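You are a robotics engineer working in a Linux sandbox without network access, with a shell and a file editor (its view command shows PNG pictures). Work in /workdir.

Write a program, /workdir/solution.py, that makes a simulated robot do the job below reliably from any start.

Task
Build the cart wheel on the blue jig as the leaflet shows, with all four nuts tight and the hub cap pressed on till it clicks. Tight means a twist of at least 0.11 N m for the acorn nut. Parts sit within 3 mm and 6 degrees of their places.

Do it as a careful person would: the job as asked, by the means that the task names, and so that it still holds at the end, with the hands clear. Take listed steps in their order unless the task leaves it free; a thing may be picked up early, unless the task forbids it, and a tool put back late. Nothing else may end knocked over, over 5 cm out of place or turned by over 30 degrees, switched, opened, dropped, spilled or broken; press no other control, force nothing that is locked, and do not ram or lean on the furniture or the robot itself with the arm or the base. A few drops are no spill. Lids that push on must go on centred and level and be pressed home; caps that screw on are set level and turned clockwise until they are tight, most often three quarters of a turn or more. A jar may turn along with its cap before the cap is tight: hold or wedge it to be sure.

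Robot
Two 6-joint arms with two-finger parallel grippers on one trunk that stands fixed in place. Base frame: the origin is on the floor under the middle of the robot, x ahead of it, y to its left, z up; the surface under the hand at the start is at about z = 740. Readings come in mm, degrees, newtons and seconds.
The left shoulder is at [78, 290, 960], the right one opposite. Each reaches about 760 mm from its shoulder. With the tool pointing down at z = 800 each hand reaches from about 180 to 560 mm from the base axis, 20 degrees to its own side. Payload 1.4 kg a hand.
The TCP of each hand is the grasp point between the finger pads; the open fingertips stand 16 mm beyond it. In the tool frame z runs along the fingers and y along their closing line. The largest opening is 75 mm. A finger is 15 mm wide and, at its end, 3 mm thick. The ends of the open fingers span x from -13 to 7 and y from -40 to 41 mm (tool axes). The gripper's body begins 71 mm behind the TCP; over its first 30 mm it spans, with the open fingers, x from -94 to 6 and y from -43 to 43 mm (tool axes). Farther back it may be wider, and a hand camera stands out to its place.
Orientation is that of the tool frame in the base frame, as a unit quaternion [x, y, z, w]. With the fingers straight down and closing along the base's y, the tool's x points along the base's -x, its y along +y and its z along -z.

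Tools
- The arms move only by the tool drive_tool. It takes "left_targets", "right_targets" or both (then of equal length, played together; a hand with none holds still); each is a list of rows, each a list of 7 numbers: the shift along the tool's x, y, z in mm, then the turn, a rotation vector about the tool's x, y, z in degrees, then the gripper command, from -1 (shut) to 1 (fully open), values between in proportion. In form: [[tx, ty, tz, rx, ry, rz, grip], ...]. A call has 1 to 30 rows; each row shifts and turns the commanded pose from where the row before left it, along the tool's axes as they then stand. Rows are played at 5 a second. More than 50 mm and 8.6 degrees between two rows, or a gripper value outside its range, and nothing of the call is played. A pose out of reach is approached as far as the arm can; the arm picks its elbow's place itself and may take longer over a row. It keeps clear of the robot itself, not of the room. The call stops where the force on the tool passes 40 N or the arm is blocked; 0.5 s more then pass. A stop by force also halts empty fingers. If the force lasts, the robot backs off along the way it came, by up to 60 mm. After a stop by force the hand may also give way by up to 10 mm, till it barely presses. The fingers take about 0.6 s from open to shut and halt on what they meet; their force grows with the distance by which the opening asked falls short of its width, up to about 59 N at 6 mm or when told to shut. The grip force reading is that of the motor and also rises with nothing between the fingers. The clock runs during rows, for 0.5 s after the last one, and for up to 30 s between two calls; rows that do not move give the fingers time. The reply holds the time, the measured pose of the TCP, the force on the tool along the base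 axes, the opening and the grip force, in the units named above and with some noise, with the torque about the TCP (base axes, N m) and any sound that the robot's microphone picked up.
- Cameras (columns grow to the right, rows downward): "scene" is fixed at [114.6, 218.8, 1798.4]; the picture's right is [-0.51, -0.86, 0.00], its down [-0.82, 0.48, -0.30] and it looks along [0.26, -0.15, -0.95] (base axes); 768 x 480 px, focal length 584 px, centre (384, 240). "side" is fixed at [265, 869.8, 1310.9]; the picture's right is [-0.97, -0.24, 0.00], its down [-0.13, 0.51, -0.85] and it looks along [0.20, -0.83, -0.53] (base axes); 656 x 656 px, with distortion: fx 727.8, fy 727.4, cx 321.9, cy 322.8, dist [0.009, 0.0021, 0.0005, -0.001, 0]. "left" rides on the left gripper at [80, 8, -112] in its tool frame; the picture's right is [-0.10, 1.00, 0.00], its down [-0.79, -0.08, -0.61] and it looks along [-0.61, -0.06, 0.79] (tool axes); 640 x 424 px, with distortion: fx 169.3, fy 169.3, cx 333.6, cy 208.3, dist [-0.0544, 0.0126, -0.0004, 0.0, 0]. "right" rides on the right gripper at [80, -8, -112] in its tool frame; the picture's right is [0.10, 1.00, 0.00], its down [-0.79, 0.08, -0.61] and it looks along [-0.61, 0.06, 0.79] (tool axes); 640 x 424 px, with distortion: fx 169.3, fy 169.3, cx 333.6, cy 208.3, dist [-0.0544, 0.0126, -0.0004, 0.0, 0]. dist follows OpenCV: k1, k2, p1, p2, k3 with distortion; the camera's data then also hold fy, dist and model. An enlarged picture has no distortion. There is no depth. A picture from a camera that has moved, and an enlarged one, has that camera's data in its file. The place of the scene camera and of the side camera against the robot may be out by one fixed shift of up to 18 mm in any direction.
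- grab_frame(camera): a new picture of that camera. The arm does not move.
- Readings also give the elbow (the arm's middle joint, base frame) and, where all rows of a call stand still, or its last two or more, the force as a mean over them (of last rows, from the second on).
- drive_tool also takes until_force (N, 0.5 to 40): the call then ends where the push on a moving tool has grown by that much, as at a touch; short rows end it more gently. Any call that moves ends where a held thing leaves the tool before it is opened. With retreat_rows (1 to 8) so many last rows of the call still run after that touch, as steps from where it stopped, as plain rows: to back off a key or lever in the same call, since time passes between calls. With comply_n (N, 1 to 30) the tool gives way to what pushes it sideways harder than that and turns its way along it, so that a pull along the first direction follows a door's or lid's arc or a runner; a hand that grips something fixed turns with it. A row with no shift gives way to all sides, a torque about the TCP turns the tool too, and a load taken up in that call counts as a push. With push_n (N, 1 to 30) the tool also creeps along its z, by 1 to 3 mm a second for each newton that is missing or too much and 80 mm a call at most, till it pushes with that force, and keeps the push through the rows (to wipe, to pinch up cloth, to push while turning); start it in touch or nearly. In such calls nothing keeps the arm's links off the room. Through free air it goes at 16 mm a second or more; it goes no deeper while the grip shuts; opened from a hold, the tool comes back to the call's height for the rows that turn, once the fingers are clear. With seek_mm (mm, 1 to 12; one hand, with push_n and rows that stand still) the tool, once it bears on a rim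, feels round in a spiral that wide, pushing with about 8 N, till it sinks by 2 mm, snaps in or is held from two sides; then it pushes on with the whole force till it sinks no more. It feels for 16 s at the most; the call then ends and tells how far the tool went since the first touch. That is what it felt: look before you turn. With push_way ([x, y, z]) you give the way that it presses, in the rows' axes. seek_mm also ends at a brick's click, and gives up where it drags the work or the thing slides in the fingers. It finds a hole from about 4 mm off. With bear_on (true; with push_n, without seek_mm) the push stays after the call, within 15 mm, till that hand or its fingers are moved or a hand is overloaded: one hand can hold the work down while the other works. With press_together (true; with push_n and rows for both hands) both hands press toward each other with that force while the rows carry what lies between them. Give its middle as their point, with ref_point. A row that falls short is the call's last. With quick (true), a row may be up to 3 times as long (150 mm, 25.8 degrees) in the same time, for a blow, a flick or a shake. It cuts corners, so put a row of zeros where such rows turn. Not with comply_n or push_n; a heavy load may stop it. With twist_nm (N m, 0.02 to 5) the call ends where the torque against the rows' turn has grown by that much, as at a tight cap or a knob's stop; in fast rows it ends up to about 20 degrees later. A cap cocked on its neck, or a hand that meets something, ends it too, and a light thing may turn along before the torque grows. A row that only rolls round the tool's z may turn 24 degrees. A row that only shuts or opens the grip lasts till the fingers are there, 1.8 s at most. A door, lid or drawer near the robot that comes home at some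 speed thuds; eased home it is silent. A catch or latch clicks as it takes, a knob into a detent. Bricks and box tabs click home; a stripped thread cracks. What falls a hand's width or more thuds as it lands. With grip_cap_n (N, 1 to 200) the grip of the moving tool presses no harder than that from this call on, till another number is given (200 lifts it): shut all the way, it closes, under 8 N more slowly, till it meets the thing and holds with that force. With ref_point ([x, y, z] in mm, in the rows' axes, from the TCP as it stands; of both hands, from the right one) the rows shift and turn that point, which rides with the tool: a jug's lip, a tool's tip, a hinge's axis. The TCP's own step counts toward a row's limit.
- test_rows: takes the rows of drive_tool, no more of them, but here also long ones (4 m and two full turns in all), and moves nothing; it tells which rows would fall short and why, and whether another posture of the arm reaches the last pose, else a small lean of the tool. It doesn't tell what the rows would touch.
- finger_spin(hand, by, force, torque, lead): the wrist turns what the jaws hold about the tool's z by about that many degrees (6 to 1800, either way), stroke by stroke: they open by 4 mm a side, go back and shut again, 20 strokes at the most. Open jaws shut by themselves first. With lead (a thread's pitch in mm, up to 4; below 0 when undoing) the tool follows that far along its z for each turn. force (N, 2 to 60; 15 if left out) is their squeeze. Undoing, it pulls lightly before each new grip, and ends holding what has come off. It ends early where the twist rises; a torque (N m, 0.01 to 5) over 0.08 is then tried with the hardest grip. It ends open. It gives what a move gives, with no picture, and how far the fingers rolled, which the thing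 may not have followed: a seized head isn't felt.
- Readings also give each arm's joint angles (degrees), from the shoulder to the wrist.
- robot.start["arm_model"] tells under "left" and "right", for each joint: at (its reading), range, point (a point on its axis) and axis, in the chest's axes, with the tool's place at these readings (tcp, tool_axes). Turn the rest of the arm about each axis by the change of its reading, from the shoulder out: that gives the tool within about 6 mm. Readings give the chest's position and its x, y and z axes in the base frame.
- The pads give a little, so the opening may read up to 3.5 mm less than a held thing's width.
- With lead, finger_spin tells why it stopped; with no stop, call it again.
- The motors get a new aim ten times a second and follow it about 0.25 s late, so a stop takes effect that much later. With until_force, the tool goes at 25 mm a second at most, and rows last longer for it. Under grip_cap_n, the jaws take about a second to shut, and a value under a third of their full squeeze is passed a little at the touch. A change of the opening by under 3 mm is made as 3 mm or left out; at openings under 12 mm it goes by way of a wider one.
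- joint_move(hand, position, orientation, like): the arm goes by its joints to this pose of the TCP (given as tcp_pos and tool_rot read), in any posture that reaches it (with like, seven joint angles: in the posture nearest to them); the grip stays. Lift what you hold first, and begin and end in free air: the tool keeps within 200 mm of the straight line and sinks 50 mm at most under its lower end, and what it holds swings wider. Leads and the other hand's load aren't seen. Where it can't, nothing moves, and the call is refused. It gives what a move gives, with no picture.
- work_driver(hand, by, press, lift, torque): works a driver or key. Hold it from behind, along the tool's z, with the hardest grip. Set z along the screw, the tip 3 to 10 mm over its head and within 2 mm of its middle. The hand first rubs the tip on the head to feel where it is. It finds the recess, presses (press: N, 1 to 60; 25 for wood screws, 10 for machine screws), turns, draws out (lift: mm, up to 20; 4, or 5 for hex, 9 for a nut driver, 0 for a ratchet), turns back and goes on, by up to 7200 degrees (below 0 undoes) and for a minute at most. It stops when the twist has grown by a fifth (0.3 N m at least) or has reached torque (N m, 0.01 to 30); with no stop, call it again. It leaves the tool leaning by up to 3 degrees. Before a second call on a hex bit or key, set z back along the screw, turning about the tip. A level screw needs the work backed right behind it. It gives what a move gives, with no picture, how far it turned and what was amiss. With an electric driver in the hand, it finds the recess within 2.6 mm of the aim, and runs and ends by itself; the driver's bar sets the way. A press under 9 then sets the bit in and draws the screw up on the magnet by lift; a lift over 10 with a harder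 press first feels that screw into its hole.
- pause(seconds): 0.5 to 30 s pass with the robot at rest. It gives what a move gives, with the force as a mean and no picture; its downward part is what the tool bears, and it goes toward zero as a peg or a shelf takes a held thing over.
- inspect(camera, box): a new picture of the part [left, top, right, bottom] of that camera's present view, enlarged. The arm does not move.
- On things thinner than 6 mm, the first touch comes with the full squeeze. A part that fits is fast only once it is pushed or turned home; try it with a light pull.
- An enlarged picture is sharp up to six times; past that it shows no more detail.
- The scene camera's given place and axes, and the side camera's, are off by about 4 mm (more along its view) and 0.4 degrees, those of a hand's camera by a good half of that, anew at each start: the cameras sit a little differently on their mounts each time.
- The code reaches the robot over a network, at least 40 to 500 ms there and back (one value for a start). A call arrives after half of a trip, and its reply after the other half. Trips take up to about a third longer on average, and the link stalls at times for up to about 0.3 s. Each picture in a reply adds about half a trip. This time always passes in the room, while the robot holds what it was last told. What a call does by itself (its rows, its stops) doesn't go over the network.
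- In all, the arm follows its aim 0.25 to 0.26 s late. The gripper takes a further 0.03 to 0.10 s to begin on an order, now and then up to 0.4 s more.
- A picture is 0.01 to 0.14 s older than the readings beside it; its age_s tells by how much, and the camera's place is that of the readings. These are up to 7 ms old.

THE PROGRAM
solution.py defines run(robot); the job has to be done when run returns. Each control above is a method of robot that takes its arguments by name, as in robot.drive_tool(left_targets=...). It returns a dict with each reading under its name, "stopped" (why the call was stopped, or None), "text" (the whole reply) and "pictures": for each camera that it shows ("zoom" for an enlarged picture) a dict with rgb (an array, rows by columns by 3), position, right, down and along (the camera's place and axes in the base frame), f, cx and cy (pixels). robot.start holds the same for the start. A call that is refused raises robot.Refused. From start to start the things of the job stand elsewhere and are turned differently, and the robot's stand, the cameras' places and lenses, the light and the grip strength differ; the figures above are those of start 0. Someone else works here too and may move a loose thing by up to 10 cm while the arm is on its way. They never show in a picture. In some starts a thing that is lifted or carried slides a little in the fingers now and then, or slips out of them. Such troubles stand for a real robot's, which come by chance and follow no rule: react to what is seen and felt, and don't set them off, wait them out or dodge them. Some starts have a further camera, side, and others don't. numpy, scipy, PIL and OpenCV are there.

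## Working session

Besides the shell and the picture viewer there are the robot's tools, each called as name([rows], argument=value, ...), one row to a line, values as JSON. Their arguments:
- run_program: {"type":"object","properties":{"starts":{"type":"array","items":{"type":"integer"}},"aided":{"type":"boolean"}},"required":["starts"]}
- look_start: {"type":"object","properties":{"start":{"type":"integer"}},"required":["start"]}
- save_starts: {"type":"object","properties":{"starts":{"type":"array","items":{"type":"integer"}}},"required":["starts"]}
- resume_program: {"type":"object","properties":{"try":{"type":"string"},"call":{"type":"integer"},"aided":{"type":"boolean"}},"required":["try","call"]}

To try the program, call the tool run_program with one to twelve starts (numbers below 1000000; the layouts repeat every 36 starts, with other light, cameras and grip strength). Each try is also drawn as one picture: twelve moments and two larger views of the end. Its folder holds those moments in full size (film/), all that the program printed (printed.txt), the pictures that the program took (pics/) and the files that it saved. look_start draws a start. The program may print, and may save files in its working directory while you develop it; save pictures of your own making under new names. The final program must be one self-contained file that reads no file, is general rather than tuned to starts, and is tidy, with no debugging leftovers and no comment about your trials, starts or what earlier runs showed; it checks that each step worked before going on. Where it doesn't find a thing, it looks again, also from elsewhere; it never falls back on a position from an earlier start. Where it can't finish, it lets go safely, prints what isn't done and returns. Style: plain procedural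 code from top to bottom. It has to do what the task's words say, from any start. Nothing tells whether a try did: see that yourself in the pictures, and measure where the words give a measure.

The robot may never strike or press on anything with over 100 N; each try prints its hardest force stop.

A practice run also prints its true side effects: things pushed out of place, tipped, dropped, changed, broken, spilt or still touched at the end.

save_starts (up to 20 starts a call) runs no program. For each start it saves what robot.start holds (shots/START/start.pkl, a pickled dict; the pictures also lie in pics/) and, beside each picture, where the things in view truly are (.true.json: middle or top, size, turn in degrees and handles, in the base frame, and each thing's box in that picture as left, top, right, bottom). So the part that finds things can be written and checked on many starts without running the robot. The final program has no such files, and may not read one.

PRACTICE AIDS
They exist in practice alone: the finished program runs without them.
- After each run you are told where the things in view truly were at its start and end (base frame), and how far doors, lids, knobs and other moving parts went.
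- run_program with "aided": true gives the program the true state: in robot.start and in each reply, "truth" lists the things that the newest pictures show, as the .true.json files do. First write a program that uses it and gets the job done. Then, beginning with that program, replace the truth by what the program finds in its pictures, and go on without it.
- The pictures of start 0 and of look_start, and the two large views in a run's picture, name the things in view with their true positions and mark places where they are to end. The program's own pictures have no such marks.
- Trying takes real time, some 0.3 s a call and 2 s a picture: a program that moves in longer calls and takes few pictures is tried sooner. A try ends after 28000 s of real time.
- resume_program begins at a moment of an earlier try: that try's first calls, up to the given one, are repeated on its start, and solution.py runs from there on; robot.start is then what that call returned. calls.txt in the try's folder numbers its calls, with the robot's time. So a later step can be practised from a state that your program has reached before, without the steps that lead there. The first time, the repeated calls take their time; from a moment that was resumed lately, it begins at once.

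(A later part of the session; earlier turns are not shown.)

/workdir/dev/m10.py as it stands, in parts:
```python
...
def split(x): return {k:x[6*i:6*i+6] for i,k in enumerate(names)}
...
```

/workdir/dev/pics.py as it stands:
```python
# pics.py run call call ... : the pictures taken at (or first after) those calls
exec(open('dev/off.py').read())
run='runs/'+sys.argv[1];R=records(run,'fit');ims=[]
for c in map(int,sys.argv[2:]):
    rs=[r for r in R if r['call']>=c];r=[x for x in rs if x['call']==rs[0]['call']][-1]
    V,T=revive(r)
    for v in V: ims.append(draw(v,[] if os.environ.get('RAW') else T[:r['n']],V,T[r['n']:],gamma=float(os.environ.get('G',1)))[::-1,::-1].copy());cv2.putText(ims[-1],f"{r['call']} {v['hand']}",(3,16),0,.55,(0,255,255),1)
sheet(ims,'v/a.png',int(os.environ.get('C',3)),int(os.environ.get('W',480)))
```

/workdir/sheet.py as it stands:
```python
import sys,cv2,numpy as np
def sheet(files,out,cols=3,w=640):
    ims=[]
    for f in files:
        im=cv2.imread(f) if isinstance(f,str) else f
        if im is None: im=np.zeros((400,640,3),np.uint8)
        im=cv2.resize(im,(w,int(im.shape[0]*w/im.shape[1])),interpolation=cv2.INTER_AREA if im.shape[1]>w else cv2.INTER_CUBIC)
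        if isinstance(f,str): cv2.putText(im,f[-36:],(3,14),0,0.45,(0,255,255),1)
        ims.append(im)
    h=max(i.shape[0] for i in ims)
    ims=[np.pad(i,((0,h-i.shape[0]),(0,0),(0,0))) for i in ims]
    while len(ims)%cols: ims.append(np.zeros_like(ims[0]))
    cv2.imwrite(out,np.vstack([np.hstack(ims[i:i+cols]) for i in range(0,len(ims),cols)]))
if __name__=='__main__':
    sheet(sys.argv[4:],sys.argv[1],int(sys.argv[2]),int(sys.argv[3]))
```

```bash
cd /workdir; W=220 ./lg 046_start16 | awk '/STEP 10/{p=1} /^\[565/{p=0} p' ; C=2 W=600 python dev/pics.py 046_start16 541 554 561 615
```

```text
[518|620s] STEP 10 ('washer', (28.28, -28.28))
[518|620s] grasp washer ((-11.212638436233007), 'left', (-53.20944824773571), 54, 0)
[521|629s] find_again washer 0.86 67 [3.24 -2.24 -1.91 0.16 0.15 -0.]
[521|629s] grasp washer ((-11.36269441933782), 'left', (-53.20944824773571), 54, 0)
[523|631s] find_again washer 0.87 64 [0.85 -1.98 -0.38 -0.11 -0.1 -0.]
[528|636s] find_again washer 0.57 65 [1.9 -2.1 0.6 -0.04 -0.3 0.]
[534|642s] at grasp [0.76 -0.09 1.6]
[535|645s] closed 18.20 [0.52 -0.11 1.38] [-0.1 -0.2 0.]
[537|646s] in hand 18.20 0.93 51 [0.13 -0.22 0.54 -0.55 -0.43 -0.02] [0.7 -0.2 -2.6]
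[541|654s] sight 348 [('upp', 0.78, 226), ('whi', 0.85, 224), ('was', 0.77, 36)] [-1.21 1.52 0.15 0.43 0.33 0.01] [-0.26 0.08 0.37] [-0.34 0.92 1.13]
[544|656s] sight 351 [('upp', 0.82, 225), ('whi', 0.74, 249), ('was', 0.87, 46)] [1.75 -2.17 -1.54 6.4 5.04 0.2] [-0.52 0.25 1.17] [0.06 0.52 -0.22]
[547|660s] line 3 6.57 [-0.41 0.36 0.57 -0.78 1.82 0.01]
[549|660s] sight 354 [('upp', 0.8, 188), ('whi', 0.8, 198), ('was', 0.79, 34)] [-2.02 2.41 4. 10.77 8.47 0.33] [0.57 0.28 0.27] [-0.03 0.09 -0.06]
[552|664s] line 3 8.34 [0.22 1.03 2.34 -0.52 1.31 0.01]
[554|664s] UNSURE [('left', 0.0, 0), ('right', 0.8834314942359924, 182)]
[554|664s] sight 358 [('was', 0.37, 32)] [0. 0. 0. -0. -0. 0.] [0.22 -0.39 0.08]
[556|666s] line 2 5.66 [0.72 -0.55 0. 0.05 1.27 0.01]
[558|666s] UNSURE [('left', 0.0, 0), ('right', 0.899578869342804, 175)]
[558|666s] sight 362 [('was', 0.37, 27)] [0. 0. 0. -0. -0. 0.] [0.18 0.07 0.31]
[558|666s] line 0 5.66 [0.72 -0.55 0. 0.05 1.27 0.01]
[561|668s] UNSURE [('left', 0.0, 0), ('right', 0.896649181842804, 167)]
[561|668s] sight 366 [('was', 0.37, 25)] [0. 0. 0. -0. -0. 0.] [0.2 0.17 -0.38]
[561|668s] enter [2.23 -2.02 13.81 -0.21 0.99 2.69] [-2.6 2.9 3.6]
[564|670s] UNSURE [('left', 0.0, 0), ('right', 0.9176697134971619, 169)]
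[564|670s] sight 370 [('was', 0.37, 30)] [0. 0. 0. -0. -0. 0.] [0.15 0.11 -0.25]
[566|673s] line 2 5.56 [-0.57 -0.45 0. -0.24 -0.12 -0.]
[568|673s] UNSURE [('left', 0.0, 0), ('right', 0.932833731174469, 172)]
[568|673s] sight 374 [('was', 0.37, 36)] [0. 0. 0. -0. -0. 0.] [-0.16 0.29 0.72]
[568|673s] line 0 5.56 [-0.57 -0.45 0. -0.24 -0.12 -0.]
[571|676s] UNSURE [('left', 0.0, 0), ('right', 0.9259870052337646, 167)]
[571|676s] sight 378 [('was', 0.37, 30)] [0. 0. 0. -0. -0. 0.] [0.06 0.13 0.07]
[571|676s] enter [1.46 -2.21 14.53 -0.7 -0.74 0.] [-1.9 2.1 4.5]
[574|678s] UNSURE [('left', 0.0, 0), ('right', 0.9015506505966187, 184)]
[574|678s] sight 382 [('was', 0.37, 33)] [0. 0. 0. -0. -0. 0.] [-0.08 -0.06 0.18]
[576|680s] line 2 6.26 [-0.37 -0.27 0.26 0.5 0.18 -0.]
[578|680s] UNSURE [('left', 0.0, 0), ('right', 0.9516231417655945, 179)]
[578|680s] sight 386 [('was', 0.37, 36)] [0. 0. 0. -0. -0. 0.] [-0.34 -0.28 -0.46]
[578|680s] line 0 6.26 [-0.37 -0.27 0.26 0.5 0.18 -0.]
[581|682s] UNSURE [('left', 0.0, 0), ('right', 0.9324124455451965, 168)]
[581|682s] sight 390 [('was', 0.37, 28)] [0. 0. 0. -0. -0. 0.] [0.27 0.18 -0.05]
[581|682s] enter [1.28 -1.72 14.31 0.29 -0.08 -1.95] [-1.8 0.5 4.]
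[584|686s] UNSURE [('left', 0.0, 0), ('right', 0.9107876420021057, 164)]
[584|686s] sight 394 [('was', 0.37, 32)] [0. 0. 0. -0. -0. 0.] [0.11 0.17 0.06]
[584|686s] enter [2.48 -2.39 13.09 -0.32 -0.84 -1.84] [-3.4 1.9 7.4]
[587|688s] UNSURE [('left', 0.0, 0), ('right', 0.9367815852165222, 174)]
[587|688s] sight 398 [('was', 0.37, 36)] [0. 0. 0. -0. -0. 0.] [-0.01 -0.23 0.12]
[587|688s] line 0 6.53 [-0.05 0.33 0.53 -0.05 -0.57 0.]
[590|691s] UNSURE [('left', 0.0, 0), ('right', 0.9141045808792114, 169)]
[590|691s] sight 402 [('was', 0.37, 32)] [0. 0. 0. -0. -0. 0.] [-0.04 0.25 -0.04]
[590|691s] enter [1.4 -1.06 14.4 -0.19 -0.76 0.18] [-2. 0.7 4.]
[593|695s] UNSURE [('left', 0.0, 0), ('right', 0.8748084306716919, 162)]
[593|695s] sight 406 [('was', 0.37, 31)] [0. 0. 0. -0. -0. 0.] [0.18 0.32 -0.02]
[593|695s] enter [2.13 -1.78 13.09 -0.72 -1.3 0.19] [-2.3 2.1 7.]
[596|697s] UNSURE [('left', 0.0, 0), ('right', 0.9338759183883667, 177)]
[596|697s] sight 410 [('was', 0.37, 34)] [0. 0. 0. -0. -0. 0.] [-0.16 -0.35 0.25]
[596|697s] line 0 6.15 [-0.68 0.2 0.15 -0.23 -0.41 0.]
[599|699s] UNSURE [('left', 0.0, 0), ('right', 0.9128180146217346, 168)]
[599|699s] sight 414 [('was', 0.37, 28)] [0. 0. 0. -0. -0. 0.] [-0.16 -0.05 -0.09]
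[599|699s] enter [0.76 -1.05 14.53 -0.36 -0.63 0.15] [-1.8 1.4 5.]
[602|703s] UNSURE [('left', 0.0, 0), ('right', 0.9500613212585449, 161)]
[602|703s] sight 418 [('was', 0.37, 31)] [0. 0. 0. -0. -0. 0.] [0.18 0.17 -0.08]
[602|703s] enter [2.14 -2.17 13.55 -1.14 -1.53 0.17] [-3.1 2.2 9.1]
[605|705s] UNSURE [('left', 0.0, 0), ('right', 0.9225625991821289, 175)]
[605|705s] sight 422 [('was', 0.37, 30)] [0. 0. 0. -0. -0. 0.] [-0.11 -0.2 0.12]
[607|707s] line 2 5.43 [-0.42 -0.21 0. 0.79 -0.11 -0.]
[609|707s] UNSURE [('left', 0.0, 0), ('right', 0.9246637225151062, 173)]
[609|707s] sight 426 [('was', 0.37, 34)] [0. 0. 0. -0. -0. 0.] [-0.05 -0.03 0.01]
[609|707s] line 0 5.43 [-0.42 -0.21 0. 0.79 -0.11 -0.]
[612|710s] UNSURE [('left', 0.0, 0), ('right', 0.9321122765541077, 167)]
[612|710s] sight 430 [('was', 0.37, 29)] [0. 0. 0. -0. -0. 0.] [0.04 0.15 0.03]
[612|710s] enter [1.25 -1.99 14.13 0.49 -0.46 -1.6] [-2.1 0.2 4.3]
[615|714s] UNSURE [('left', 0.0, 0), ('right', 0.924408495426178, 163)]
[615|714s] sight 434 [('was', 0.55, 30)] [-6.27 8.28 -7.92 16.74 13.17 0.52] [0.21 0.28 -0.23]
[615|714s] enter [-7.67 -1.19 4.73 2.14 19.88 -0.94] [-2.6 1.4 7.6]
[615|714s] PUT BACK the washer does not go into its place
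[617|726s] >> stopped in row 22 (left hand): the arm was blocked (hand on something outside); the commanded pose is now the measured one
[618|728s] >> stopped in row 6 (left hand): the arm was blocked (hand on something outside); the commanded pose is now the measured one
[619|729s] >> left hand out of reach, approached as far as the arm can: row 1 (row 1: joint 4 at its end (1 is at the shoulder); short by 16.0 mm and 2.0 degrees)
[621|732s] >> heard: thud
[624|738s] identify [721.59 71.47 742.] [('seal', 0.24, 77), ('spacer', 0.35, 60), ('washer', 0.74, 32)]
[624|738s] grasp washer ((-10.436986019645785), 'left', (-53.20944824773571), 54, 0)
[626|743s] find_again washer 0.72 66 [12.24 -3.68 -1.75 -0.02 0.05 -0.]
[626|743s] grasp washer ((-12.141437153253527), 'left', (-48.20944824773571), 54, 0)
[629|746s] find_again washer 0.83 66 [0.54 -0.73 0.73 -0.21 0.04 0.]
[634|750s] find_again washer 0.72 68 [0.48 0.01 0.4 -0.01 -0.12 0.]
[635|751s] at grasp [-0.56 0.57 2.08]
[636|754s] closed 16.70 [-2.16 -0.84 0.69] [2.7 0.7 0.1]
[638|756s] in hand 16.70 0.67 48 [0.91 -1.02 -0.91 -0.26 -0.3 -0.01] [1.8 -0.5 -2.4]
[641|760s] sight 445 [('upp', 0.79, 221), ('whi', 0.88, 274), ('was', 0.75, 35)] [1.07 -1.21 -0.08 0.73 0.64 0.01] [0.12 -0.64 -0.36] [-0.33 0.03 0.27]
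[644|762s] sight 448 [('upp', 0.83, 201), ('whi', 0.83, 260), ('was', 0.77, 44)] [-0.79 0.9 -0.76 3.08 2.77 0.05] [-0.2 0.95 0.71] [-0.08 0.1 0.04]
[647|766s] line 3 6.20 [0.36 -0.08 0.2 -0.64 3.72 0.06]
[649|766s] sight 450 [('upp', 0.85, 222), ('whi', 0.77, 255), ('was', 0.86, 52)] [-0.27 0.32 0.02 0.22 0.19 0.] [0.86 0.06 0.49] [-0.05 0.16 -0.17]
[652|769s] line 3 5.11 [0.15 -0.17 0. -0.5 4.02 0.07]
[654|769s] sight 452 [('upp', 0.82, 220), ('whi', 0.8, 254), ('was', 0.84, 51)] [-0.14 0.16 -0. 0.26 0.2 0.] [-0.29 0.22 0.16] [-0. 0.01 -0.02]
[656|772s] line 2 5.35 [0.27 0.16 0. -0.47 4.34 0.08]
[658|772s] sight 454 [('upp', 0.84, 219), ('whi', 0.81, 256), ('was', 0.78, 51)] [0.06 -0.07 0.01 0.06 0.04 0.] [0.21 -0.09 -0.17] [-0.12 -0.06 -0.05]
[658|772s] line 0 5.26 [0.1 0.04 0. -0.39 4.45 0.08]
[661|774s] sight 456 [('upp', 0.62, 165), ('whi', 0.84, 226), ('was', 0.77, 37)] [0.77 -0.85 -0.02 -0.47 -0.45 -0.01] [-0.53 -0.51 -0.95] [0.17 0.16 -0.05]
[661|774s] enter [-0.5 0.25 7.85 -0.05 4.69 0.84] [-2.3 0.7 1.6]
[664|777s] sight 458 [('upp', 0.71, 134), ('whi', 0.76, 197), ('was', 0.76, 25)] [0.07 -0.07 0. -0.02 -0.03 -0.] [-0.72 -0.07 -0.54] [0.23 0.07 0.18]
[664|777s] lead 1 [1.22 -0.65 6.88 -1.39 2.29 0.77] [-1. 0.8 6.1]
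[667|779s] sight 461 [('whi', 0.71, 189), ('was', 0.62, 8)] [-0.84 0.92 1.46 -0.2 -0.17 -0.] [-1.9 0.13 0.93] [-0.06 -0.06 -0.14]
[667|779s] lead 4 [1.47 -0.71 8.31 -0.92 0.69 0.5] [-1.2 1.7 9.2]
[670|782s] sight 464 [('whi', 0.89, 147), ('was', 0.75, 7)] [1.77 -1.98 0.15 0.01 0.01 0.] [0.41 0.29 -2.72] [-0.1 -0.11 -0.11]
[670|782s] lead 7 [1.82 -0.52 8.13 -0.54 -0.04 0.7] [-2.5 2.1 13.]
[673|784s] sight 468 [('whi', 0.84, 143), ('was', 0.62, 6)] [-0.93 0.99 3.73 -0.26 -0.23 -0.] [-0.43 -5.05 -1.39] [-0.15 -0.4 -0.43]
[673|784s] lead 10 [-1.79 -5.21 11.45 -0.44 -0.9 0.6] [-3.3 0.8 15.8]
[676|787s] sight 472 [('whi', 0.8, 130), ('was', 0.37, 5)] [0. 0. 0. 0. 0. 0.] [0.24 -2.44 -0.82] [0.35 -0.04 -1.11]
[676|787s] lead 13 [-2.61 -6.57 8.53 0.08 -1.21 0.89] [-5.1 2.3 19.7]
[679|790s] sight 475 [('whi', 0.83, 143), ('was', 0.47, 7)] [0.78 -0.91 2.79 -0.03 -0.03 -0.] [-2.82 2.42 -0.56] [-0.08 -0.11 0.04]
[679|790s] lead 16 [-0.99 -4.46 12.12 0.48 -0.94 0.71] [-4.2 0.5 22.8]
[682|793s] UNSURE [('left', 0.215279221534729, 70), ('right', 0.8563053607940674, 198)]
[682|793s] sight 479 [('whi', 0.79, 144), ('was', 0.37, 6)] [0. 0. 0. -0. -0. 0.] [-0.03 0.13 0.16]
[682|793s] lead 19 [-4.13 -2.85 3.21 1.1 -0.14 0.63] [-4.8 1.4 26.4]
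[686|798s] sight 482 [('upp', 0.6, 208), ('whi', 0.68, 276), ('was', 0.72, 50)] [4.19 -1.23 -2.92 -0.55 1.52 -0.] [7.28 3.93 2.77] [0.17 0.41 2.09]
[686|798s] RESTS washer [-0.17 -0.92 0.34 -0.32 0.64 0.64] 0.72
[686|798s] CHECKPOINT 11 real 1182 cpu 80
[686|798s] STEP 11 ('washer', (28.28, 28.28))
[686|798s] grasp washer ((-13.881558387954353), 'left', (-48.20944824773571), 54, 0)
[688|803s] find_again washer 0.85 66 [15.58 -4.56 -2.44 0.06 -0.01 0.]
[688|803s] grasp washer ((-15.397719615097994), 'left', (-48.20944824773571), 54, 0)
[691|806s] find_again washer 0.80 65 [1.48 -0.42 1.61 -0.13 -0.13 -0.]
[693|807s] find_again washer 0.79 68 [-1.33 0.28 -1.78 -0.23 -0. 0.]
[699|813s] at grasp [0.04 -0.73 1.67]
[700|816s] closed 16.70 [-2.55 -0.85 -0.52] [4.1 -0.4 -0.2]
[702|818s] in hand 16.70 0.69 77 [-0.39 0.49 -1.4 5.76 5.42 0.2] [-2.2 0.5 -2.1]
[705|822s] sight 489 [('upp', 0.68, 199), ('whi', 0.89, 268), ('was', 0.87, 48)] [0.07 -0.08 0. 0.46 0.39 0.01] [-1.12 -0.57 -0.55] [-0.31 -0.89 -1.16]
[708|824s] sight 491 [('upp', 0.62, 189), ('whi', 0.88, 250), ('was', 0.79, 52)] [1.45 -1.55 0.16 0.47 0.43 0.02] [0.14 0.2 -0.19] [-0.14 -0.19 -0.2]
[710|827s] line 2 5.79 [0.81 0.11 0. -0.18 0.07 -0.]
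[712|827s] sight 493 [('upp', 0.6, 183), ('whi', 0.73, 237), ('was', 0.88, 56)] [1.36 -1.45 0.07 -0.11 -0.09 -0.] [2.31 0.32 -1.67] [-0.22 -0.08 0.35]
[712|827s] line 0 4.73 [0.71 0.44 0. -0.47 -0.22 0.]
[715|829s] sight 496 [('upp', 0.73, 149), ('whi', 0.79, 187), ('was', 0.51, 20)] [1.8 -1.95 1. 0.13 0.11 0.] [-0.35 0.75 -1.41] [0.27 -0.09 -0.12]
[715|829s] enter [2.72 0.05 11.27 -0.34 0.24 0.83] [-2.8 0.6 4.7]
[718|831s] sight 499 [('upp', 0.69, 192), ('whi', 0.82, 217), ('was', 0.61, 59)] [0.16 -0.15 -0.87 -0.64 -0.58 -0.02] [0.19 0.63 0.3] [0.03 -0.03 0.13]
[719|832s] line 1 0.44 [0.15 0.44 -1.56 -1.18 -0.54 0.]
[721|832s] sight 502 [('upp', 0.8, 155), ('whi', 0.9, 188), ('was', 0.62, 20)] [0.19 -0.21 0.34 -0.22 -0.22 -0.01] [-0.06 -1.28 -0.73] [-0.01 -0.03 0.01]
[722|834s] line 1 2.54 [-0.22 -0.43 0. -1.4 -1.06 0.01]
[724|834s] sight 505 [('upp', 0.75, 151), ('whi', 0.9, 177), ('was', 0.54, 39)] [-0.15 0.12 0.88 -0.08 -0.08 -0.] [0.3 -1.07 0.22] [-0. -0.13 -0.01]
[725|835s] line 1 3.39 [-0.71 -0.49 0. -0.58 -1.56 0.01]
[727|835s] sight 508 [('upp', 0.8, 153), ('whi', 0.93, 180), ('was', 0.56, 40)] [0.56 -0.57 -0.88 -0.05 -0.06 -0.] [0.55 0.33 -0.61] [-0.13 -0.04 0.09]
[727|835s] line 0 2.39 [-0.24 -0.32 0. -0.53 -1.8 0.01]
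[730|838s] sight 511 [('whi', 0.82, 181), ('was', 0.64, 11)] [0.63 -0.73 1.88 -10.05 -9.49 -0.33] [0.93 -2.59 0.2] [0.25 -0.07 -0.31]
[730|838s] enter [-1.58 -2.63 7.83 -6.11 -14. -0.98] [-1.4 -0.7 2.7]
[733|841s] sight 515 [('upp', 0.66, 212), ('whi', 0.69, 271), ('was', 0.79, 58)] [-3.09 3.32 -1.15 10.42 9.79 0.34] [-4.04 3.51 1.71] [-0.18 0.33 0.14]
[736|844s] line 3 4.99 [1.97 -1.19 0. 0.24 1.52 0.01]
[738|844s] sight 518 [('upp', 0.65, 215), ('whi', 0.74, 219), ('was', 0.45, 52)] [-0.29 0.42 -2.68 0.3 0.29 0.01] [-0.03 0.01 0.36] [-0.05 -0.03 0.21]
[739|846s] line 1 4.81 [0.18 -0.12 0. 0.55 2.25 0.02]
[741|846s] sight 521 [('upp', 0.73, 211), ('whi', 0.75, 220), ('was', 0.53, 77)] [-1.05 1.12 -0.02 0.01 0.03 0.] [0.07 -0.56 1.15] [0.05 -0.1 -0.1]
[741|846s] line 0 4.22 [-0.41 -0.47 0. 0.37 2.2 0.02]
[744|848s] sight 524 [('upp', 0.7, 206), ('whi', 0.8, 241), ('was', 0.37, 4)] [-0. 0. 0. -0. -0. -0.] [-1.01 0.05 -0.69] [-0.07 0.01 -0.2]
[744|848s] enter [-1.59 0.13 7.81 1.04 2.89 -0.68] [-1.5 0.9 1.8]
[747|852s] sight 527 [('upp', 0.74, 186), ('whi', 0.73, 252), ('was', 0.37, 17)] [-0. 0. 0. -0. -0. -0.] [-0.35 0.06 -1.2] [0.08 0.03 0.06]
[747|852s] enter [-2.58 0.75 3.21 1.3 3.06 -0.69] [-2. 1.5 3.7]
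[750|854s] sight 530 [('upp', 0.66, 198), ('whi', 0.7, 220), ('was', 0.48, 73)] [1.46 -1.51 -1.21 -0.83 -0.79 -0.03] [2.17 1.09 0.84] [0.07 0.04 0.05]
[751|856s] line 1 6.72 [0.04 0.34 0.72 -0.86 -0.93 0.01]
[753|856s] sight 533 [('upp', 0.68, 211), ('whi', 0.67, 222), ('was', 0.37, 67)] [0. 0. -0. 0. -0. 0.] [-0.19 -0.18 0.29] [-0.22 0.06 -0.01]
[753|856s] line 0 6.82 [0.29 -0.02 0.82 -1.11 -1.06 0.01]
[756|858s] sight 536 [('upp', 0.68, 180), ('whi', 0.71, 260), ('was', 0.37, 0)] [0. 0. -0. 0. -0. 0.] [-0.85 0.92 -0.95] [-0.13 -0.17 -0.09]
[756|858s] enter [-0.9 1.46 6.46 -0.35 0.19 -0.39] [-1.3 0.8 3.]
[759|862s] sight 539 [('upp', 0.71, 152), ('whi', 0.86, 193), ('was', 0.62, 8)] [-1.64 1.5 7.13 -16.07 -15.19 -0.52] [-1.15 -1.05 0.25] [0.18 0.04 0.05]
[759|862s] enter [-3.5 0.99 9.31 -9.68 -19.52 -0.94] [-1.5 0.7 4.2]
[762|866s] sight 543 [('upp', 0.58, 206), ('whi', 0.68, 289), ('was', 0.66, 46)] [0.96 -0.99 0.15 -10.38 -9.83 -0.34] [1.5 0.56 1.48] [-0.14 -0.08 -0.43]
[764|869s] line 2 5.97 [-0.14 -0.05 0. -0.89 -2.02 0.02]
[766|869s] sight 546 [('upp', 0.73, 214), ('whi', 0.95, 230), ('was', 0.85, 48)] [-0.75 0.78 0.17 -4.69 -4.48 -0.15] [-1.21 -0.43 0.48] [-0.43 0.39 0.6]
[769|872s] line 3 8.04 [0.05 -0.12 2.04 -0.74 -3.91 0.06]
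[771|872s] sight 548 [('upp', 0.78, 213), ('whi', 0.97, 222), ('was', 0.91, 50)] [0.45 -0.57 -0.68 -0.27 -0.32 -0.01] [0.06 0.22 0.62] [-0.17 0.12 0.21]
[773|875s] line 2 6.60 [-0.29 0.29 0.6 -0.72 -3.84 0.06]
[775|875s] sight 550 [('upp', 0.73, 214), ('whi', 0.96, 224), ('was', 0.92, 50)] [-0.02 -0.06 0.01 0.01 -0.06 -0.] [0.19 -0.29 0.06] [0.02 0.01 -0.03]
[775|875s] line 0 6.47 [-0.54 0.04 0.47 -0.64 -3.86 0.06]
[778|877s] sight 552 [('upp', 0.76, 222), ('whi', 0.97, 251), ('was', 0.94, 32)] [0.15 -0.13 -0.23 -0.39 -0.39 -0.01] [-0.83 -0.2 -1.14] [-0.07 -0.08 -0.13]
[778|877s] enter [-1.16 0.42 6.4 -0.38 -3.4 -0.98] [-4.8 2.6 0.6]
[781|880s] sight 554 [('upp', 0.75, 227), ('whi', 0.97, 250), ('was', 0.94, 23)] [-0.05 0.03 0.06 1.33 1.23 0.04] [-0.04 -0.69 0.09] [0.14 0.1 0.08]
[781|880s] lead 1 [-0.05 -1.32 0.43 0.8 -0.34 -0.92] [-6.9 3. 0.5]
[785|884s] sight 556 [('upp', 0.73, 222), ('whi', 0.97, 263), ('was', 0.89, 38)] [-0. 0.24 -0.08 -0.17 1.06 -0.] [1.21 0.77 1.79] [0.08 -0.02 -0.21]
[785|884s] RESTS washer [-0.14 -1.1 0.35 0.27 0.6 -0.91] 0.89
[785|884s] CHECKPOINT 12 real 1353 cpu 91
[785|884s] STEP 12 ('washer', (-28.28, -28.28))
[785|884s] grasp washer ((-13.704394851813715), 'left', (-48.20944824773571), 48, 0)
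[787|889s] find_again washer 0.95 62 [18.66 -9.39 -3.82 -0.32 -0.23 -0.]
[787|889s] grasp washer ((-19.359632796072702), 'left', (-48.20944824773571), 54, 0)
[792|895s] find_again washer 0.85 68 [-1.81 2.33 2.25 -0.06 -0.12 0.]
[797|899s] find_again washer 0.64 65 [-0.25 -0.76 2.2 -0.25 -0.4 0.]
[803|905s] at grasp [0.62 -1.09 2.37]
[804|908s] closed 18.20 [0.28 -1.38 1.8] [-2.9 0.5 -0.4]
[806|910s] in hand 18.20 0.75 75 [-0.4 0.39 -2.37 -0.23 -0.14 0.] [3.9 -0.2 -2.2]
[809|914s] sight 563 [('upp', 0.82, 173), ('whi', 0.87, 276), ('was', 0.77, 53)] [-1.76 2.07 0.26 -0.22 -0.16 0.] [-0.21 0.18 0.27] [-0.03 0.1 -0.2]
[812|917s] sight 565 [('upp', 0.8, 173), ('whi', 0.88, 280), ('was', 0.77, 53)] [0.26 -0.22 -0.04 0.1 0.11 -0.] [0.5 0.31 -0.06] [-0.17 -0.14 0.02]
[815|920s] line 3 7.00 [0.33 -0.29 1. -0.23 0.08 0.]
[817|920s] sight 567 [('upp', 0.8, 173), ('whi', 0.86, 284), ('was', 0.79, 52)] [-0.02 0.08 0.02 0.27 0.25 -0.] [-0.22 0.07 0.12] [0.14 -0.05 -0.12]
[817|920s] line 0 7.12 [0.45 -0.41 1.12 0.13 0.15 0.]
[820|922s] sight 569 [('upp', 0.57, 171), ('whi', 0.95, 234), ('was', 0.79, 48)] [0.07 -0.08 -0.5 1.04 0.91 -0.02] [0.1 -0.1 -1.04] [-0. 0.01 0.]
[820|922s] enter [-0.64 0.77 7.19 2.14 1.39 0.95] [-1.8 0.8 1.1]
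[823|925s] sight 572 [('upp', 0.7, 148), ('whi', 0.86, 225), ('was', 0.62, 7)] [-0.65 0.75 -0.32 -0.02 -0.01 0.] [0.1 1.01 -0.52] [0.05 0.01 -0.15]
[823|925s] lead 1 [-1.14 1.55 1.98 1.41 0.99 0.64] [-0.6 0.8 5.8]
[827|929s] sight 574 [('upp', 0.75, 175), ('whi', 0.9, 306), ('was', 0.88, 33)] [1.18 -0.91 -1.98 -0.97 -1.63 -0.01] [2.19 -1.52 1.11] [-0.33 0.34 -0.23]
[827|929s] RESTS washer [-0.69 0.2 -0.04 -0.29 0.17 0.63] 0.88
[827|929s] CHECKPOINT 13 real 1429 cpu 94
[827|929s] STEP 13 ('washer', (-28.28, 28.28))
[827|929s] grasp washer ((-30.572353006274284), 'left', (-25), 54, 0)
[829|935s] find_again failed 0.28
[832|939s] identify [724.6 71.1 742.] [('seal', 0.22, 74), ('spacer', 0.16, 58), ('washer', 0.83, 29)]
[832|939s] grasp washer ((-33.858665443781085), 'left', (-25), 54, 0)
[834|944s] find_again failed 0.31
[837|948s] identify [725.26 71.09 742.] [('seal', 0.25, 74), ('spacer', 0.23, 59), ('washer', 0.77, 29)]
[837|948s] grasp washer ((-35.42524583401721), 'left', (-25), 54, 0)
[839|953s] find_again failed 0.21
[842|957s] identify [725.01 70.65 742.] [('seal', 0.22, 74), ('spacer', 0.26, 58), ('washer', 0.79, 29)]
[842|957s] grasp washer ((-33.61390294153184), 'left', (-25), 54, 0)
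[844|962s] find_again failed 0.30
[847|966s] identify [726.02 71.44 742.] [('seal', 0.28, 74), ('spacer', 0.2, 58), ('washer', 0.79, 29)]
[847|966s] grasp washer ((-33.56993187478162), 'left', (-25), 54, 0)
[849|970s] find_again failed 0.24
[852|975s] identify [723.23 70.88 742.] [('seal', 0.24, 74), ('spacer', 0.25, 58), ('washer', 0.8, 29)]
[852|975s] grasp washer ((-30.649508009605256), 'left', (-25), 54, 0)
[854|979s] find_again failed 0.31
[857|984s] identify [725.01 69.76 742.] [('seal', 0.28, 74), ('spacer', 0.27, 58), ('washer', 0.72, 29)]
[857|984s] grasp washer ((-33.67197348128532), 'left', (-25), 54, 0)
[859|988s] find_again failed 0.24
[862|992s] identify [720.31 71.82 742.] [('seal', 0.26, 74), ('spacer', 0.27, 58), ('washer', 0.8, 29)]
[862|992s] grasp washer ((-35.55525379004448), 'left', (-25), 54, 0)
[864|997s] find_again failed 0.29
[867|1001s] identify [724.92 70.33 742.] [('seal', 0.24, 74), ('spacer', 0.24, 58), ('washer', 0.8, 29)]
[867|1001s] TROUBLE the washer does not get onto its seat
[867|1001s] CHECKPOINT trouble real 1492 cpu 102
the washer does not go into its place
TROUBLE 13 Trouble('the washer does not get onto its seat')Traceback (most recent call last):
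  File "/workdir/dev/pics.py", line 7, in <module>
    for v in V: ims.append(draw(v,[] if os.environ.get('RAW') else T[:r['n']],V,T[r['n']:],gamma=float(os.environ.get('G',1)))[::-1,::-1].copy());cv2.putText(ims[-1],f"{r['call']} {v['hand']}",(3,16),0,.55,(0,255,255),1)
                           ~~~~^^^^^^^^^^^^^^^^^^^^^^^^^^^^^^^^^^^^^^^^^^^^^^^^^^^^^^^^^^^^^^^^^^^^^^^^^^^^^^^^^^^^^^^^^^^^^^^
  File "<string>", line 33, in draw
  File "src/p3_vision.py", line 133, in visible_edges
    eye, place = eye_of(view), place_of(thing, views)
                               ~~~~~~~~^^^^^^^^^^^^^^
  File "src/p3_vision.py", line 128, in place_of
    return (own[0] if own else hand_pose(thing['holder'])) @ thing['pose']
                               ~~~~~~~~~^^^^^^^^^^^^^^^^^
  File "src/p2_arm.py", line 60, in hand_pose
    return arm['patch'] @ model_pose(hand, arm['q'], arm['play'])
           ~~~^^^^^^^^^
KeyError: 'patch'
```

View /workdir/v/a.png

```text
The path /workdir/v/a.png does not exist. Please provide a valid path.
```

```bash
cd /workdir; cat > dev/wstat.py <<'E'
import sys,re,glob,collections
kind=sys.argv[1]; rows=[]
for f in sorted(sum((glob.glob(f'runs/{p}_start*/log.txt') for p in sys.argv[2:]),[])):
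    t=open(f).read()
    for m in re.finditer(r"STEP (\d+) \('%s'.*?(?=STEP|\Z)"%kind,t,re.S):
        s=m.group(0); g=re.findall(r"grasp %s \(.*?, '(\w+)', (?:np\.\w+\()?([-\d.]+)\)?, (\d+)"%kind,s)
        if not g: continue
        first=g[min(1,len(g)-1)]
        rows.append((int(first[2]),f.split('/')[1],int(m.group(1)),first[0][0],round(float(first[1])),'flat' if 'landed' in s else '',s.count(' enter '),s.count(' lead '),s.count('closed'),s.count('UNSURE'),'FAIL' if 'TROUBLE' in s else 'PB' if 'PUT BACK' in s else ''))
by=collections.defaultdict(list)
for r in rows: by[(r[0],r[5])].append(r)
for k in sorted(by):
    R=by[k];print(k,len(R),'enter',[r[6] for r in R],'lead',[r[7] for r in R],'closes',[r[8] for r in R if r[8]!=1],[(r[1],r[2],r[-1]) for r in R if r[-1]])
E
python dev/wstat.py washer 041 042 043 044 045 046; for r in runs/046_start*; do echo $r $(grep -c ASIDE $r/log.txt) $(grep "washers \[" $r/log.txt | sed 's/array//g; s/  */ /g' | cut -d' ' -f3-); done
```

```text
(18, 'flat') 9 enter [1, 1, 1, 1, 1, 1, 2, 1, 2] lead [1, 1, 1, 0, 1, 1, 0, 1, 0] closes [2, 2, 3] []
(24, '') 2 enter [2, 2] lead [0, 0] closes [] []
(24, 'flat') 8 enter [2, 2, 1, 1, 0, 2, 1, 2] lead [0, 1, 3, 1, 0, 0, 1, 0] closes [2, 4, 2] []
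(30, '') 3 enter [0, 2, 2] lead [0, 0, 0] closes [0] [('044_start2', 13, 'FAIL')]
(30, 'flat') 25 enter [2, 0, 1, 2, 1, 2, 1, 2, 2, 0, 2, 1, 1, 1, 1, 1, 2, 1, 2, 1, 2, 2, 1, 2, 1] lead [0, 0, 1, 0, 1, 0, 1, 0, 0, 0, 0, 1, 1, 1, 1, 1, 0, 1, 0, 1, 0, 0, 1, 0, 1] closes [2, 2, 2, 2] [('042_start11', 10, 'FAIL'), ('042_start4', 11, 'FAIL')]
(36, '') 11 enter [0, 0, 2, 1, 1, 1, 1, 1, 1, 1, 1] lead [0, 0, 0, 1, 1, 1, 1, 1, 1, 12, 1] closes [0, 0] [('042_start16', 10, 'FAIL'), ('042_start9', 13, 'FAIL')]
(36, 'flat') 4 enter [2, 2, 1, 2] lead [0, 0, 1, 2] closes [2] []
(42, '') 16 enter [0, 0, 2, 1, 2, 2, 1, 1, 2, 1, 1, 1, 1, 2, 1, 2] lead [0, 0, 0, 1, 0, 0, 1, 1, 0, 1, 1, 1, 1, 0, 1, 0] closes [0, 0] [('042_start13', 12, 'FAIL'), ('044_start18', 12, 'FAIL')]
(42, 'flat') 24 enter [1, 2, 1, 1, 1, 2, 1, 2, 1, 3, 1, 0, 0, 2, 2, 1, 1, 1, 1, 1, 1, 2, 1, 1] lead [1, 0, 1, 1, 1, 0, 1, 0, 1, 1, 1, 0, 0, 0, 0, 1, 1, 1, 1, 1, 1, 0, 1, 1] closes [2, 2, 2, 3, 2, 3, 3, 2] [('044_start0', 12, 'FAIL'), ('044_start11', 12, 'FAIL')]
(48, '') 11 enter [1, 2, 1, 1, 1, 1, 13, 1, 2, 2, 1] lead [1, 0, 1, 1, 1, 1, 1, 1, 0, 4, 1] closes [2] [('046_start6', 10, 'PB')]
(48, 'flat') 2 enter [2, 1] lead [1, 1] closes [3] []
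(54, '') 4 enter [11, 7, 1, 0] lead [7, 1, 1, 0] closes [2, 0] [('046_start16', 10, 'PB'), ('046_start16', 13, 'FAIL')]
runs/046_start0 0 [([612., 293., 757.]), ([609., 210., 757.]), ([608., 169., 757.]), ([612., 251., 757.])]
runs/046_start10 0 [([640., 261., 757.]), ([649., 222., 757.]), ([655., 188., 757.]), ([671., 142., 757.])]
runs/046_start11 1 [([621., 205., 757.]), ([613., 123., 757.]), ([617., 164., 757.]), ([504., 519., 740.])]
runs/046_start14 0 [([611., 228., 757.]), ([623., 269., 757.]), ([633., 309., 757.]), ([633., 352., 757.])]
runs/046_start16 0 [([672., 66., 757.]), ([677., 108., 757.]), ([682., 148., 757.]), ([689., 190., 757.])]
runs/046_start18 0 [([606., 231., 757.]), ([599., 272., 757.]), ([614., 191., 757.]), ([621., 151., 757.])]
runs/046_start2 1 [([624., 154., 757.]), ([611., 194., 757.]), ([631., 118., 757.]), ([505., 441., 740.])]
runs/046_start3 0 [([649., 263., 757.]), ([644., 222., 757.]), ([641., 180., 757.]), ([633., 140., 757.])]
runs/046_start4 0 [([575., 247., 757.]), ([587., 207., 757.]), ([601., 167., 757.]), ([612., 129., 757.])]
runs/046_start6 0 [([637., 226., 757.]), ([636., 185., 757.]), ([632., 144., 757.]), ([635., 101., 757.])]
runs/046_start7 0 [([622., 250., 757.]), ([625., 208., 757.]), ([620., 291., 757.]), ([615., 335., 757.])]
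runs/046_start8 0 [([650., 236., 757.]), ([666., 319., 757.]), ([659., 278., 757.]), ([645., 196., 757.])]
```

```bash
cd /workdir; W=170 ./lg 046_start6 | awk '/STEP 10/{p=1} /STEP 11/{p=0} p' | grep -v "line " | head -70; sed -i 's/^    for h in SIDE: arms.setdefault(h,{})\[.mount.\]=r\[.mounts.\]\[h\]/&\n    global hand_pose\n    if "patch" not in arms["left"]: hand_pose=lambda h:np.eye(4)/' dev/off.py;  C=2 W=600 python dev/pics.py 046_start16 541 549 661 715
```

```text
[583|836s] STEP 10 ('washer', (28.28, -28.28))
[583|836s] grasp washer ((-4.379875058474066), 'left', (-60.81591354281068), 42, 0)
[585|842s] find_again washer 0.91 69 [10.87 -4.61 -3.04 -0.02 0.02 0.]
[585|842s] grasp washer ((-4.900631824094296), 'left', (-60.81591354281068), 48, 0)
[588|846s] find_again washer 0.86 64 [0.38 -1.05 0.77 -0.16 -0.05 -0.]
[590|848s] find_again washer 0.69 64 [-0.44 0.83 -1.16 -0.09 -0.03 -0.]
[596|856s] at grasp [1.38 0.36 2.15]
[597|859s] closed 16.80 [1.29 0.03 2.07] [0.5 0.6 0.4]
[599|862s] in hand 16.80 0.91 45 [0.24 -0.43 0.89 0.13 0.14 0.] [0. -0.3 -2.5]
[603|872s] sight 385 [('upp', 0.89, 224), ('whi', 0.94, 196), ('was', 0.94, 34)] [1.01 -1.74 -0.38 -0.09 -0.05 -0.] [-0.9 0.41 -0.16] [-0.75 0.77 1.04]
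[606|875s] sight 387 [('upp', 0.85, 231), ('whi', 0.76, 231), ('was', 0.91, 33)] [-0.52 0.88 0.2 0.35 0.19 0.01] [0.72 0.65 1.15] [-0.27 0.42 -0.31]
[611|880s] sight 389 [('upp', 0.86, 230), ('whi', 0.79, 225), ('was', 0.94, 32)] [-0.05 0.07 0.02 -0.4 -0.22 -0.01] [0.86 -0.7 -0.24] [-0.02 0.24 -0.18]
[614|882s] sight 391 [('upp', 0.88, 236), ('whi', 0.8, 226), ('was', 0.94, 31)] [0.03 -0.05 0.02 0.24 0.15 0.01] [-0.2 0.58 0.19] [-0.21 -0.07 -0.05]
[617|886s] sight 394 [('upp', 0.5, 207), ('whi', 0.88, 239), ('was', 0.71, 23)] [-0.21 0.24 2.45 -0.41 -0.23 -0.01] [-0.58 -0.45 -0.66] [-0.01 -0.04 -0.06]
[617|886s] enter [-1.33 1.1 10.06 -0.26 0.28 0.81] [-4.7 2.9 1.7]
[620|890s] sight 397 [('upp', 0.73, 208), ('whi', 0.79, 229), ('was', 0.76, 32)] [-2.67 4.8 -2.89 11.26 6.43 0.35] [-0.78 -0.13 0.15] [0.11 0.21 -0.03]
[620|890s] enter [-4.43 0.43 4.75 1.5 12.74 1.06] [-4.9 3.6 5.4]
[623|894s] sight 399 [('upp', 0.77, 110), ('whi', 0.78, 198), ('was', 1.0, 16)] [-0.01 -0.01 0.55 -1.32 -0.77 -0.04] [-0.16 -0.17 0.31] [0.34 -0.34 0.47]
[627|898s] sight 401 [('upp', 0.75, 148), ('whi', 0.84, 198), ('was', 0.81, 43)] [-0.14 0.28 -0.69 0.5 0.27 0.01] [-0.53 -0.43 -0.35] [-0.05 -0.16 0.22]
[630|901s] sight 403 [('upp', 0.79, 106), ('whi', 0.8, 206), ('was', 1.0, 20)] [-0.32 0.49 1.34 -0.6 -0.37 -0.02] [1.79 -1.51 -1.63] [-0.09 -0.59 -0.06]
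[630|901s] enter [-3.23 -1.62 12.17 -0.24 -0.58 0.77] [-4.6 3.6 4.3]
[633|904s] sight 405 [('upp', 0.83, 222), ('whi', 0.9, 181), ('was', 0.78, 46)] [0.41 -0.64 -1.28 0.88 0.5 0.03] [1.33 1.6 1.93] [-0.43 0.26 0.09]
[636|906s] sight 407 [('upp', 0.82, 214), ('whi', 0.87, 208), ('was', 0.78, 41)] [-0.13 0.21 0.09 0.71 0.4 0.02] [-0.94 0.21 -0.19] [0.24 0.02 0.06]
[639|910s] sight 409 [('upp', 0.71, 158), ('whi', 0.84, 207), ('was', 0.76, 38)] [0.34 -0.59 0.04 -0.07 -0.03 -0.] [-0.56 -0.4 -0.12] [0.2 -0.16 0.17]
[639|910s] enter [0.89 -0.32 10.37 0.81 2.59 -0.11] [-5.3 3.2 3.4]
[642|914s] sight 412 [('upp', 0.71, 138), ('whi', 0.84, 206), ('was', 0.37, 9)] [0. 0. 0. 0. -0. 0.] [-0.6 -0.03 -0.06] [0. -0.14 -0.01]
[642|914s] enter [2.01 -1.12 8.76 0.65 2.57 -0.14] [-2.9 1.4 4.7]
[645|919s] sight 414 [('upp', 0.72, 138), ('whi', 0.8, 206), ('was', 0.87, 38)] [0.31 -0.6 1.27 -1.72 -0.96 -0.05] [0.13 0.37 -0.14] [-0.05 -0.03 -0.01]
[645|919s] enter [2.92 -1.41 10.05 0.12 0.63 -0.2] [-3.6 1.6 4.5]
[648|922s] sight 416 [('upp', 0.7, 149), ('whi', 0.79, 203), ('was', 0.92, 24)] [0.01 -0.01 -0.03 -0.01 -0. -0.] [0.53 0.63 0.58] [0.09 0.11 0.17]
[651|925s] sight 418 [('upp', 0.75, 145), ('whi', 0.75, 207), ('was', 0.81, 32)] [-0.03 0.05 -0.01 -0.05 -0.02 -0.] [0.64 0.38 -0.95] [-0. 0.04 0.09]
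[654|927s] sight 420 [('upp', 0.76, 160), ('whi', 0.8, 204), ('was', 0.97, 38)] [0.01 -0.02 0.02 0.01 0.05 0.] [0.19 0.03 -0.56] [-0.18 -0.22 -0.09]
[657|931s] sight 422 [('upp', 0.64, 118), ('whi', 0.76, 208), ('was', 1.0, 15)] [0. 0. -0.02 -0.14 -0.09 -0.] [0.91 1.3 -0.23] [0.06 0.04 -0.07]
[657|931s] enter [-0.58 1.6 9.77 -1.33 0.46 0.66] [-2.6 2.4 3.3]
[660|935s] sight 425 [('whi', 0.88, 155), ('was', 0.37, 7)] [0. 0. -0. 0. -0. 0.] [0.21 0.49 -1.55] [-0.01 0.05 -0.11]
[660|935s] enter [0.89 0.12 9.56 -2.24 -0.66 0.69] [-4.6 3.3 3.7]
[663|940s] UNSURE [('left', 0.24879232048988342, 35), ('right', 0.9220139980316162, 200)]
[663|940s] sight 429 [('whi', 0.78, 133), ('was', 0.37, 11)] [0. 0. -0. 0. -0. 0.] [-0.18 -0.19 -0.1]
[663|940s] enter [2.47 -0.9 7.2 -2.21 -0.67 0.72] [-3.1 1.7 4.3]
[666|943s] sight 432 [('upp', 0.76, 211), ('whi', 0.69, 182), ('was', 0.53, 35)] [0.33 -0.69 1.92 -0.72 -0.42 -0.02] [-0.21 0.5 0.24] [0.05 0.07 0.26]
[671|948s] sight 435 [('upp', 0.76, 202), ('whi', 0.68, 193), ('was', 0.46, 39)] [0.31 -0.55 0.13 -0.12 -0.08 -0.] [-0.43 0.15 -1.13] [0.05 -0.06 -0.01]
[675|952s] sight 438 [('upp', 0.79, 191), ('whi', 0.68, 197), ('was', 0.46, 39)] [0.06 -0.11 0.08 0.13 0.06 0.] [-0.12 -0.62 0.24] [0.05 -0.1 -0.01]
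[678|955s] sight 441 [('upp', 0.71, 197), ('whi', 0.61, 216), ('was', 0.37, 40)] [-0. 0. 0. 0. 0. 0.] [-1.54 -1.82 -1.03] [0.13 -0.1 0.12]
[681|958s] sight 444 [('upp', 0.75, 127), ('whi', 0.77, 188), ('was', 0.68, 9)] [0. 0. -0.17 0.02 0.01 0.] [0.73 0.35 0.06] [-0.06 0.12 0.05]
[681|958s] enter [2.11 -3.4 12.49 -0.04 -0.8 -0.2] [-3.2 2.8 2.8]
[684|961s] sight 447 [('upp', 0.71, 150), ('whi', 0.67, 195), ('was', 0.53, 45)] [-0.31 0.53 0.13 -0.03 -0.04 -0.] [0.38 0.52 0.06] [-0.07 -0.16 -0.09]
[687|964s] sight 450 [('upp', 0.74, 140), ('whi', 0.7, 192), ('was', 0.67, 44)] [0.7 -1.22 -0.18 0.03 0.02 0.] [-0.33 -0.87 0.34] [0.08 0.04 0.05]
[687|964s] enter [2.88 -2.88 12.3 -0.1 -0.36 -0.04] [-3.2 2.4 3.9]
[687|964s] PUT BACK the washer does not go into its place
[695|984s] identify [643.95 142.52 759.] [('seal', 0.22, 80), ('spacer', 0.34, 65), ('washer', 0.9, 36)]
[695|984s] grasp washer ((-4.654420780630593), 'left', (-65.81591354281068), 48, 0)
[697|990s] find_again washer 0.92 68 [7.32 -3.75 -3.03 0.14 -0.03 0.]
[697|990s] grasp washer ((-4.777959452911707), 'left', (-60.81591354281068), 48, 0)
[700|994s] find_again washer 0.90 62 [-0.53 -0.71 1.17 -0.24 -0.1 0.]
[704|999s] find_again washer 0.85 64 [0.44 0.68 -0.6 -0.08 -0.15 0.]
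[709|1006s] at grasp [0.79 -0.49 1.83]
[710|1009s] closed 16.80 [0.05 -0.89 1.4] [-2.2 -0.8 -0.6]
[712|1012s] in hand 16.80 0.91 43 [0.84 -1.49 0.16 -0.18 -0.1 -0.] [0.4 -0.6 -1.7]
[715|1017s] sight 460 [('upp', 0.9, 221), ('whi', 0.92, 238), ('was', 0.59, 39)] [0.22 -0.34 -0.87 -0.47 -0.26 -0.] [0.16 0.02 -0.35] [0.23 -0.45 -0.02]
[718|1020s] sight 463 [('upp', 0.84, 234), ('whi', 0.76, 236), ('was', 0.79, 51)] [-1.32 2.32 -0.35 10.62 6.08 0.11] [0.89 0.09 0.16] [-0.25 -0.02 0.04]
[723|1026s] sight 466 [('upp', 0.68, 215), ('whi', 0.91, 210), ('was', 0.62, 35)] [-0.1 0.18 -0.24 0.73 0.44 0.01] [0.53 0.2 0.85] [-0.16 0.02 -0.12]
[728|1031s] sight 469 [('upp', 0.74, 214), ('whi', 0.83, 214), ('was', 1.0, 31)] [0.79 -1.43 2.17 -13.84 -7.91 -0.15] [0.13 -0.09 -0.13] [-0.06 -0.07 0.01]
[732|1036s] sight 471 [('upp', 0.87, 239), ('whi', 0.81, 209), ('was', 0.82, 38)] [0.22 -0.44 0.07 -1.31 -0.78 -0.01] [-0.48 -0.53 -0.69] [0.16 -0. 0.13]
[735|1039s] sight 473 [('upp', 0.84, 226), ('whi', 0.77, 230), ('was', 0.92, 25)] [-0.18 0.32 -0.09 1.01 0.56 0.01] [-0.47 -0.12 0.23] [-0.05 0.43 -0.57]
[735|1039s] enter [2.06 -2.13 11.14 -2.15 -4.2 -7.84] [-3.6 2.1 3.3]
[738|1043s] sight 475 [('upp', 0.86, 236), ('whi', 0.8, 233), ('was', 0.97, 37)] [0.08 -0.19 -0.06 0.25 0.13 0.] [0.6 0.83 0.07] [0.43 -0.21 0.2]
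[741|1045s] sight 477 [('upp', 0.87, 237), ('whi', 0.8, 229), ('was', 0.97, 35)] [0.31 -0.6 -0.16 -0.13 -0.08 -0.] [-0.27 -1.31 0.03] [-0.15 -0.1 0.25]
[744|1048s] sight 479 [('upp', 0.85, 236), ('whi', 0.82, 223), ('was', 0.94, 35)] [-0.11 0.19 0.1 0.04 0.03 0.] [1.03 0.42 -0.1] [-0.1 -0.11 0.06]
[747|1051s] sight 481 [('upp', 0.83, 218), ('whi', 0.75, 258), ('was', 0.98, 28)] [-0.05 0.04 -0.01 -0.08 -0.07 -0.] [-0.55 0.1 -0.45] [-0.01 0.08 -0.14]
[747|1051s] enter [-1.27 0.77 7.67 0.63 0.75 -0.88] [-1.7 1.5 1.7]
```

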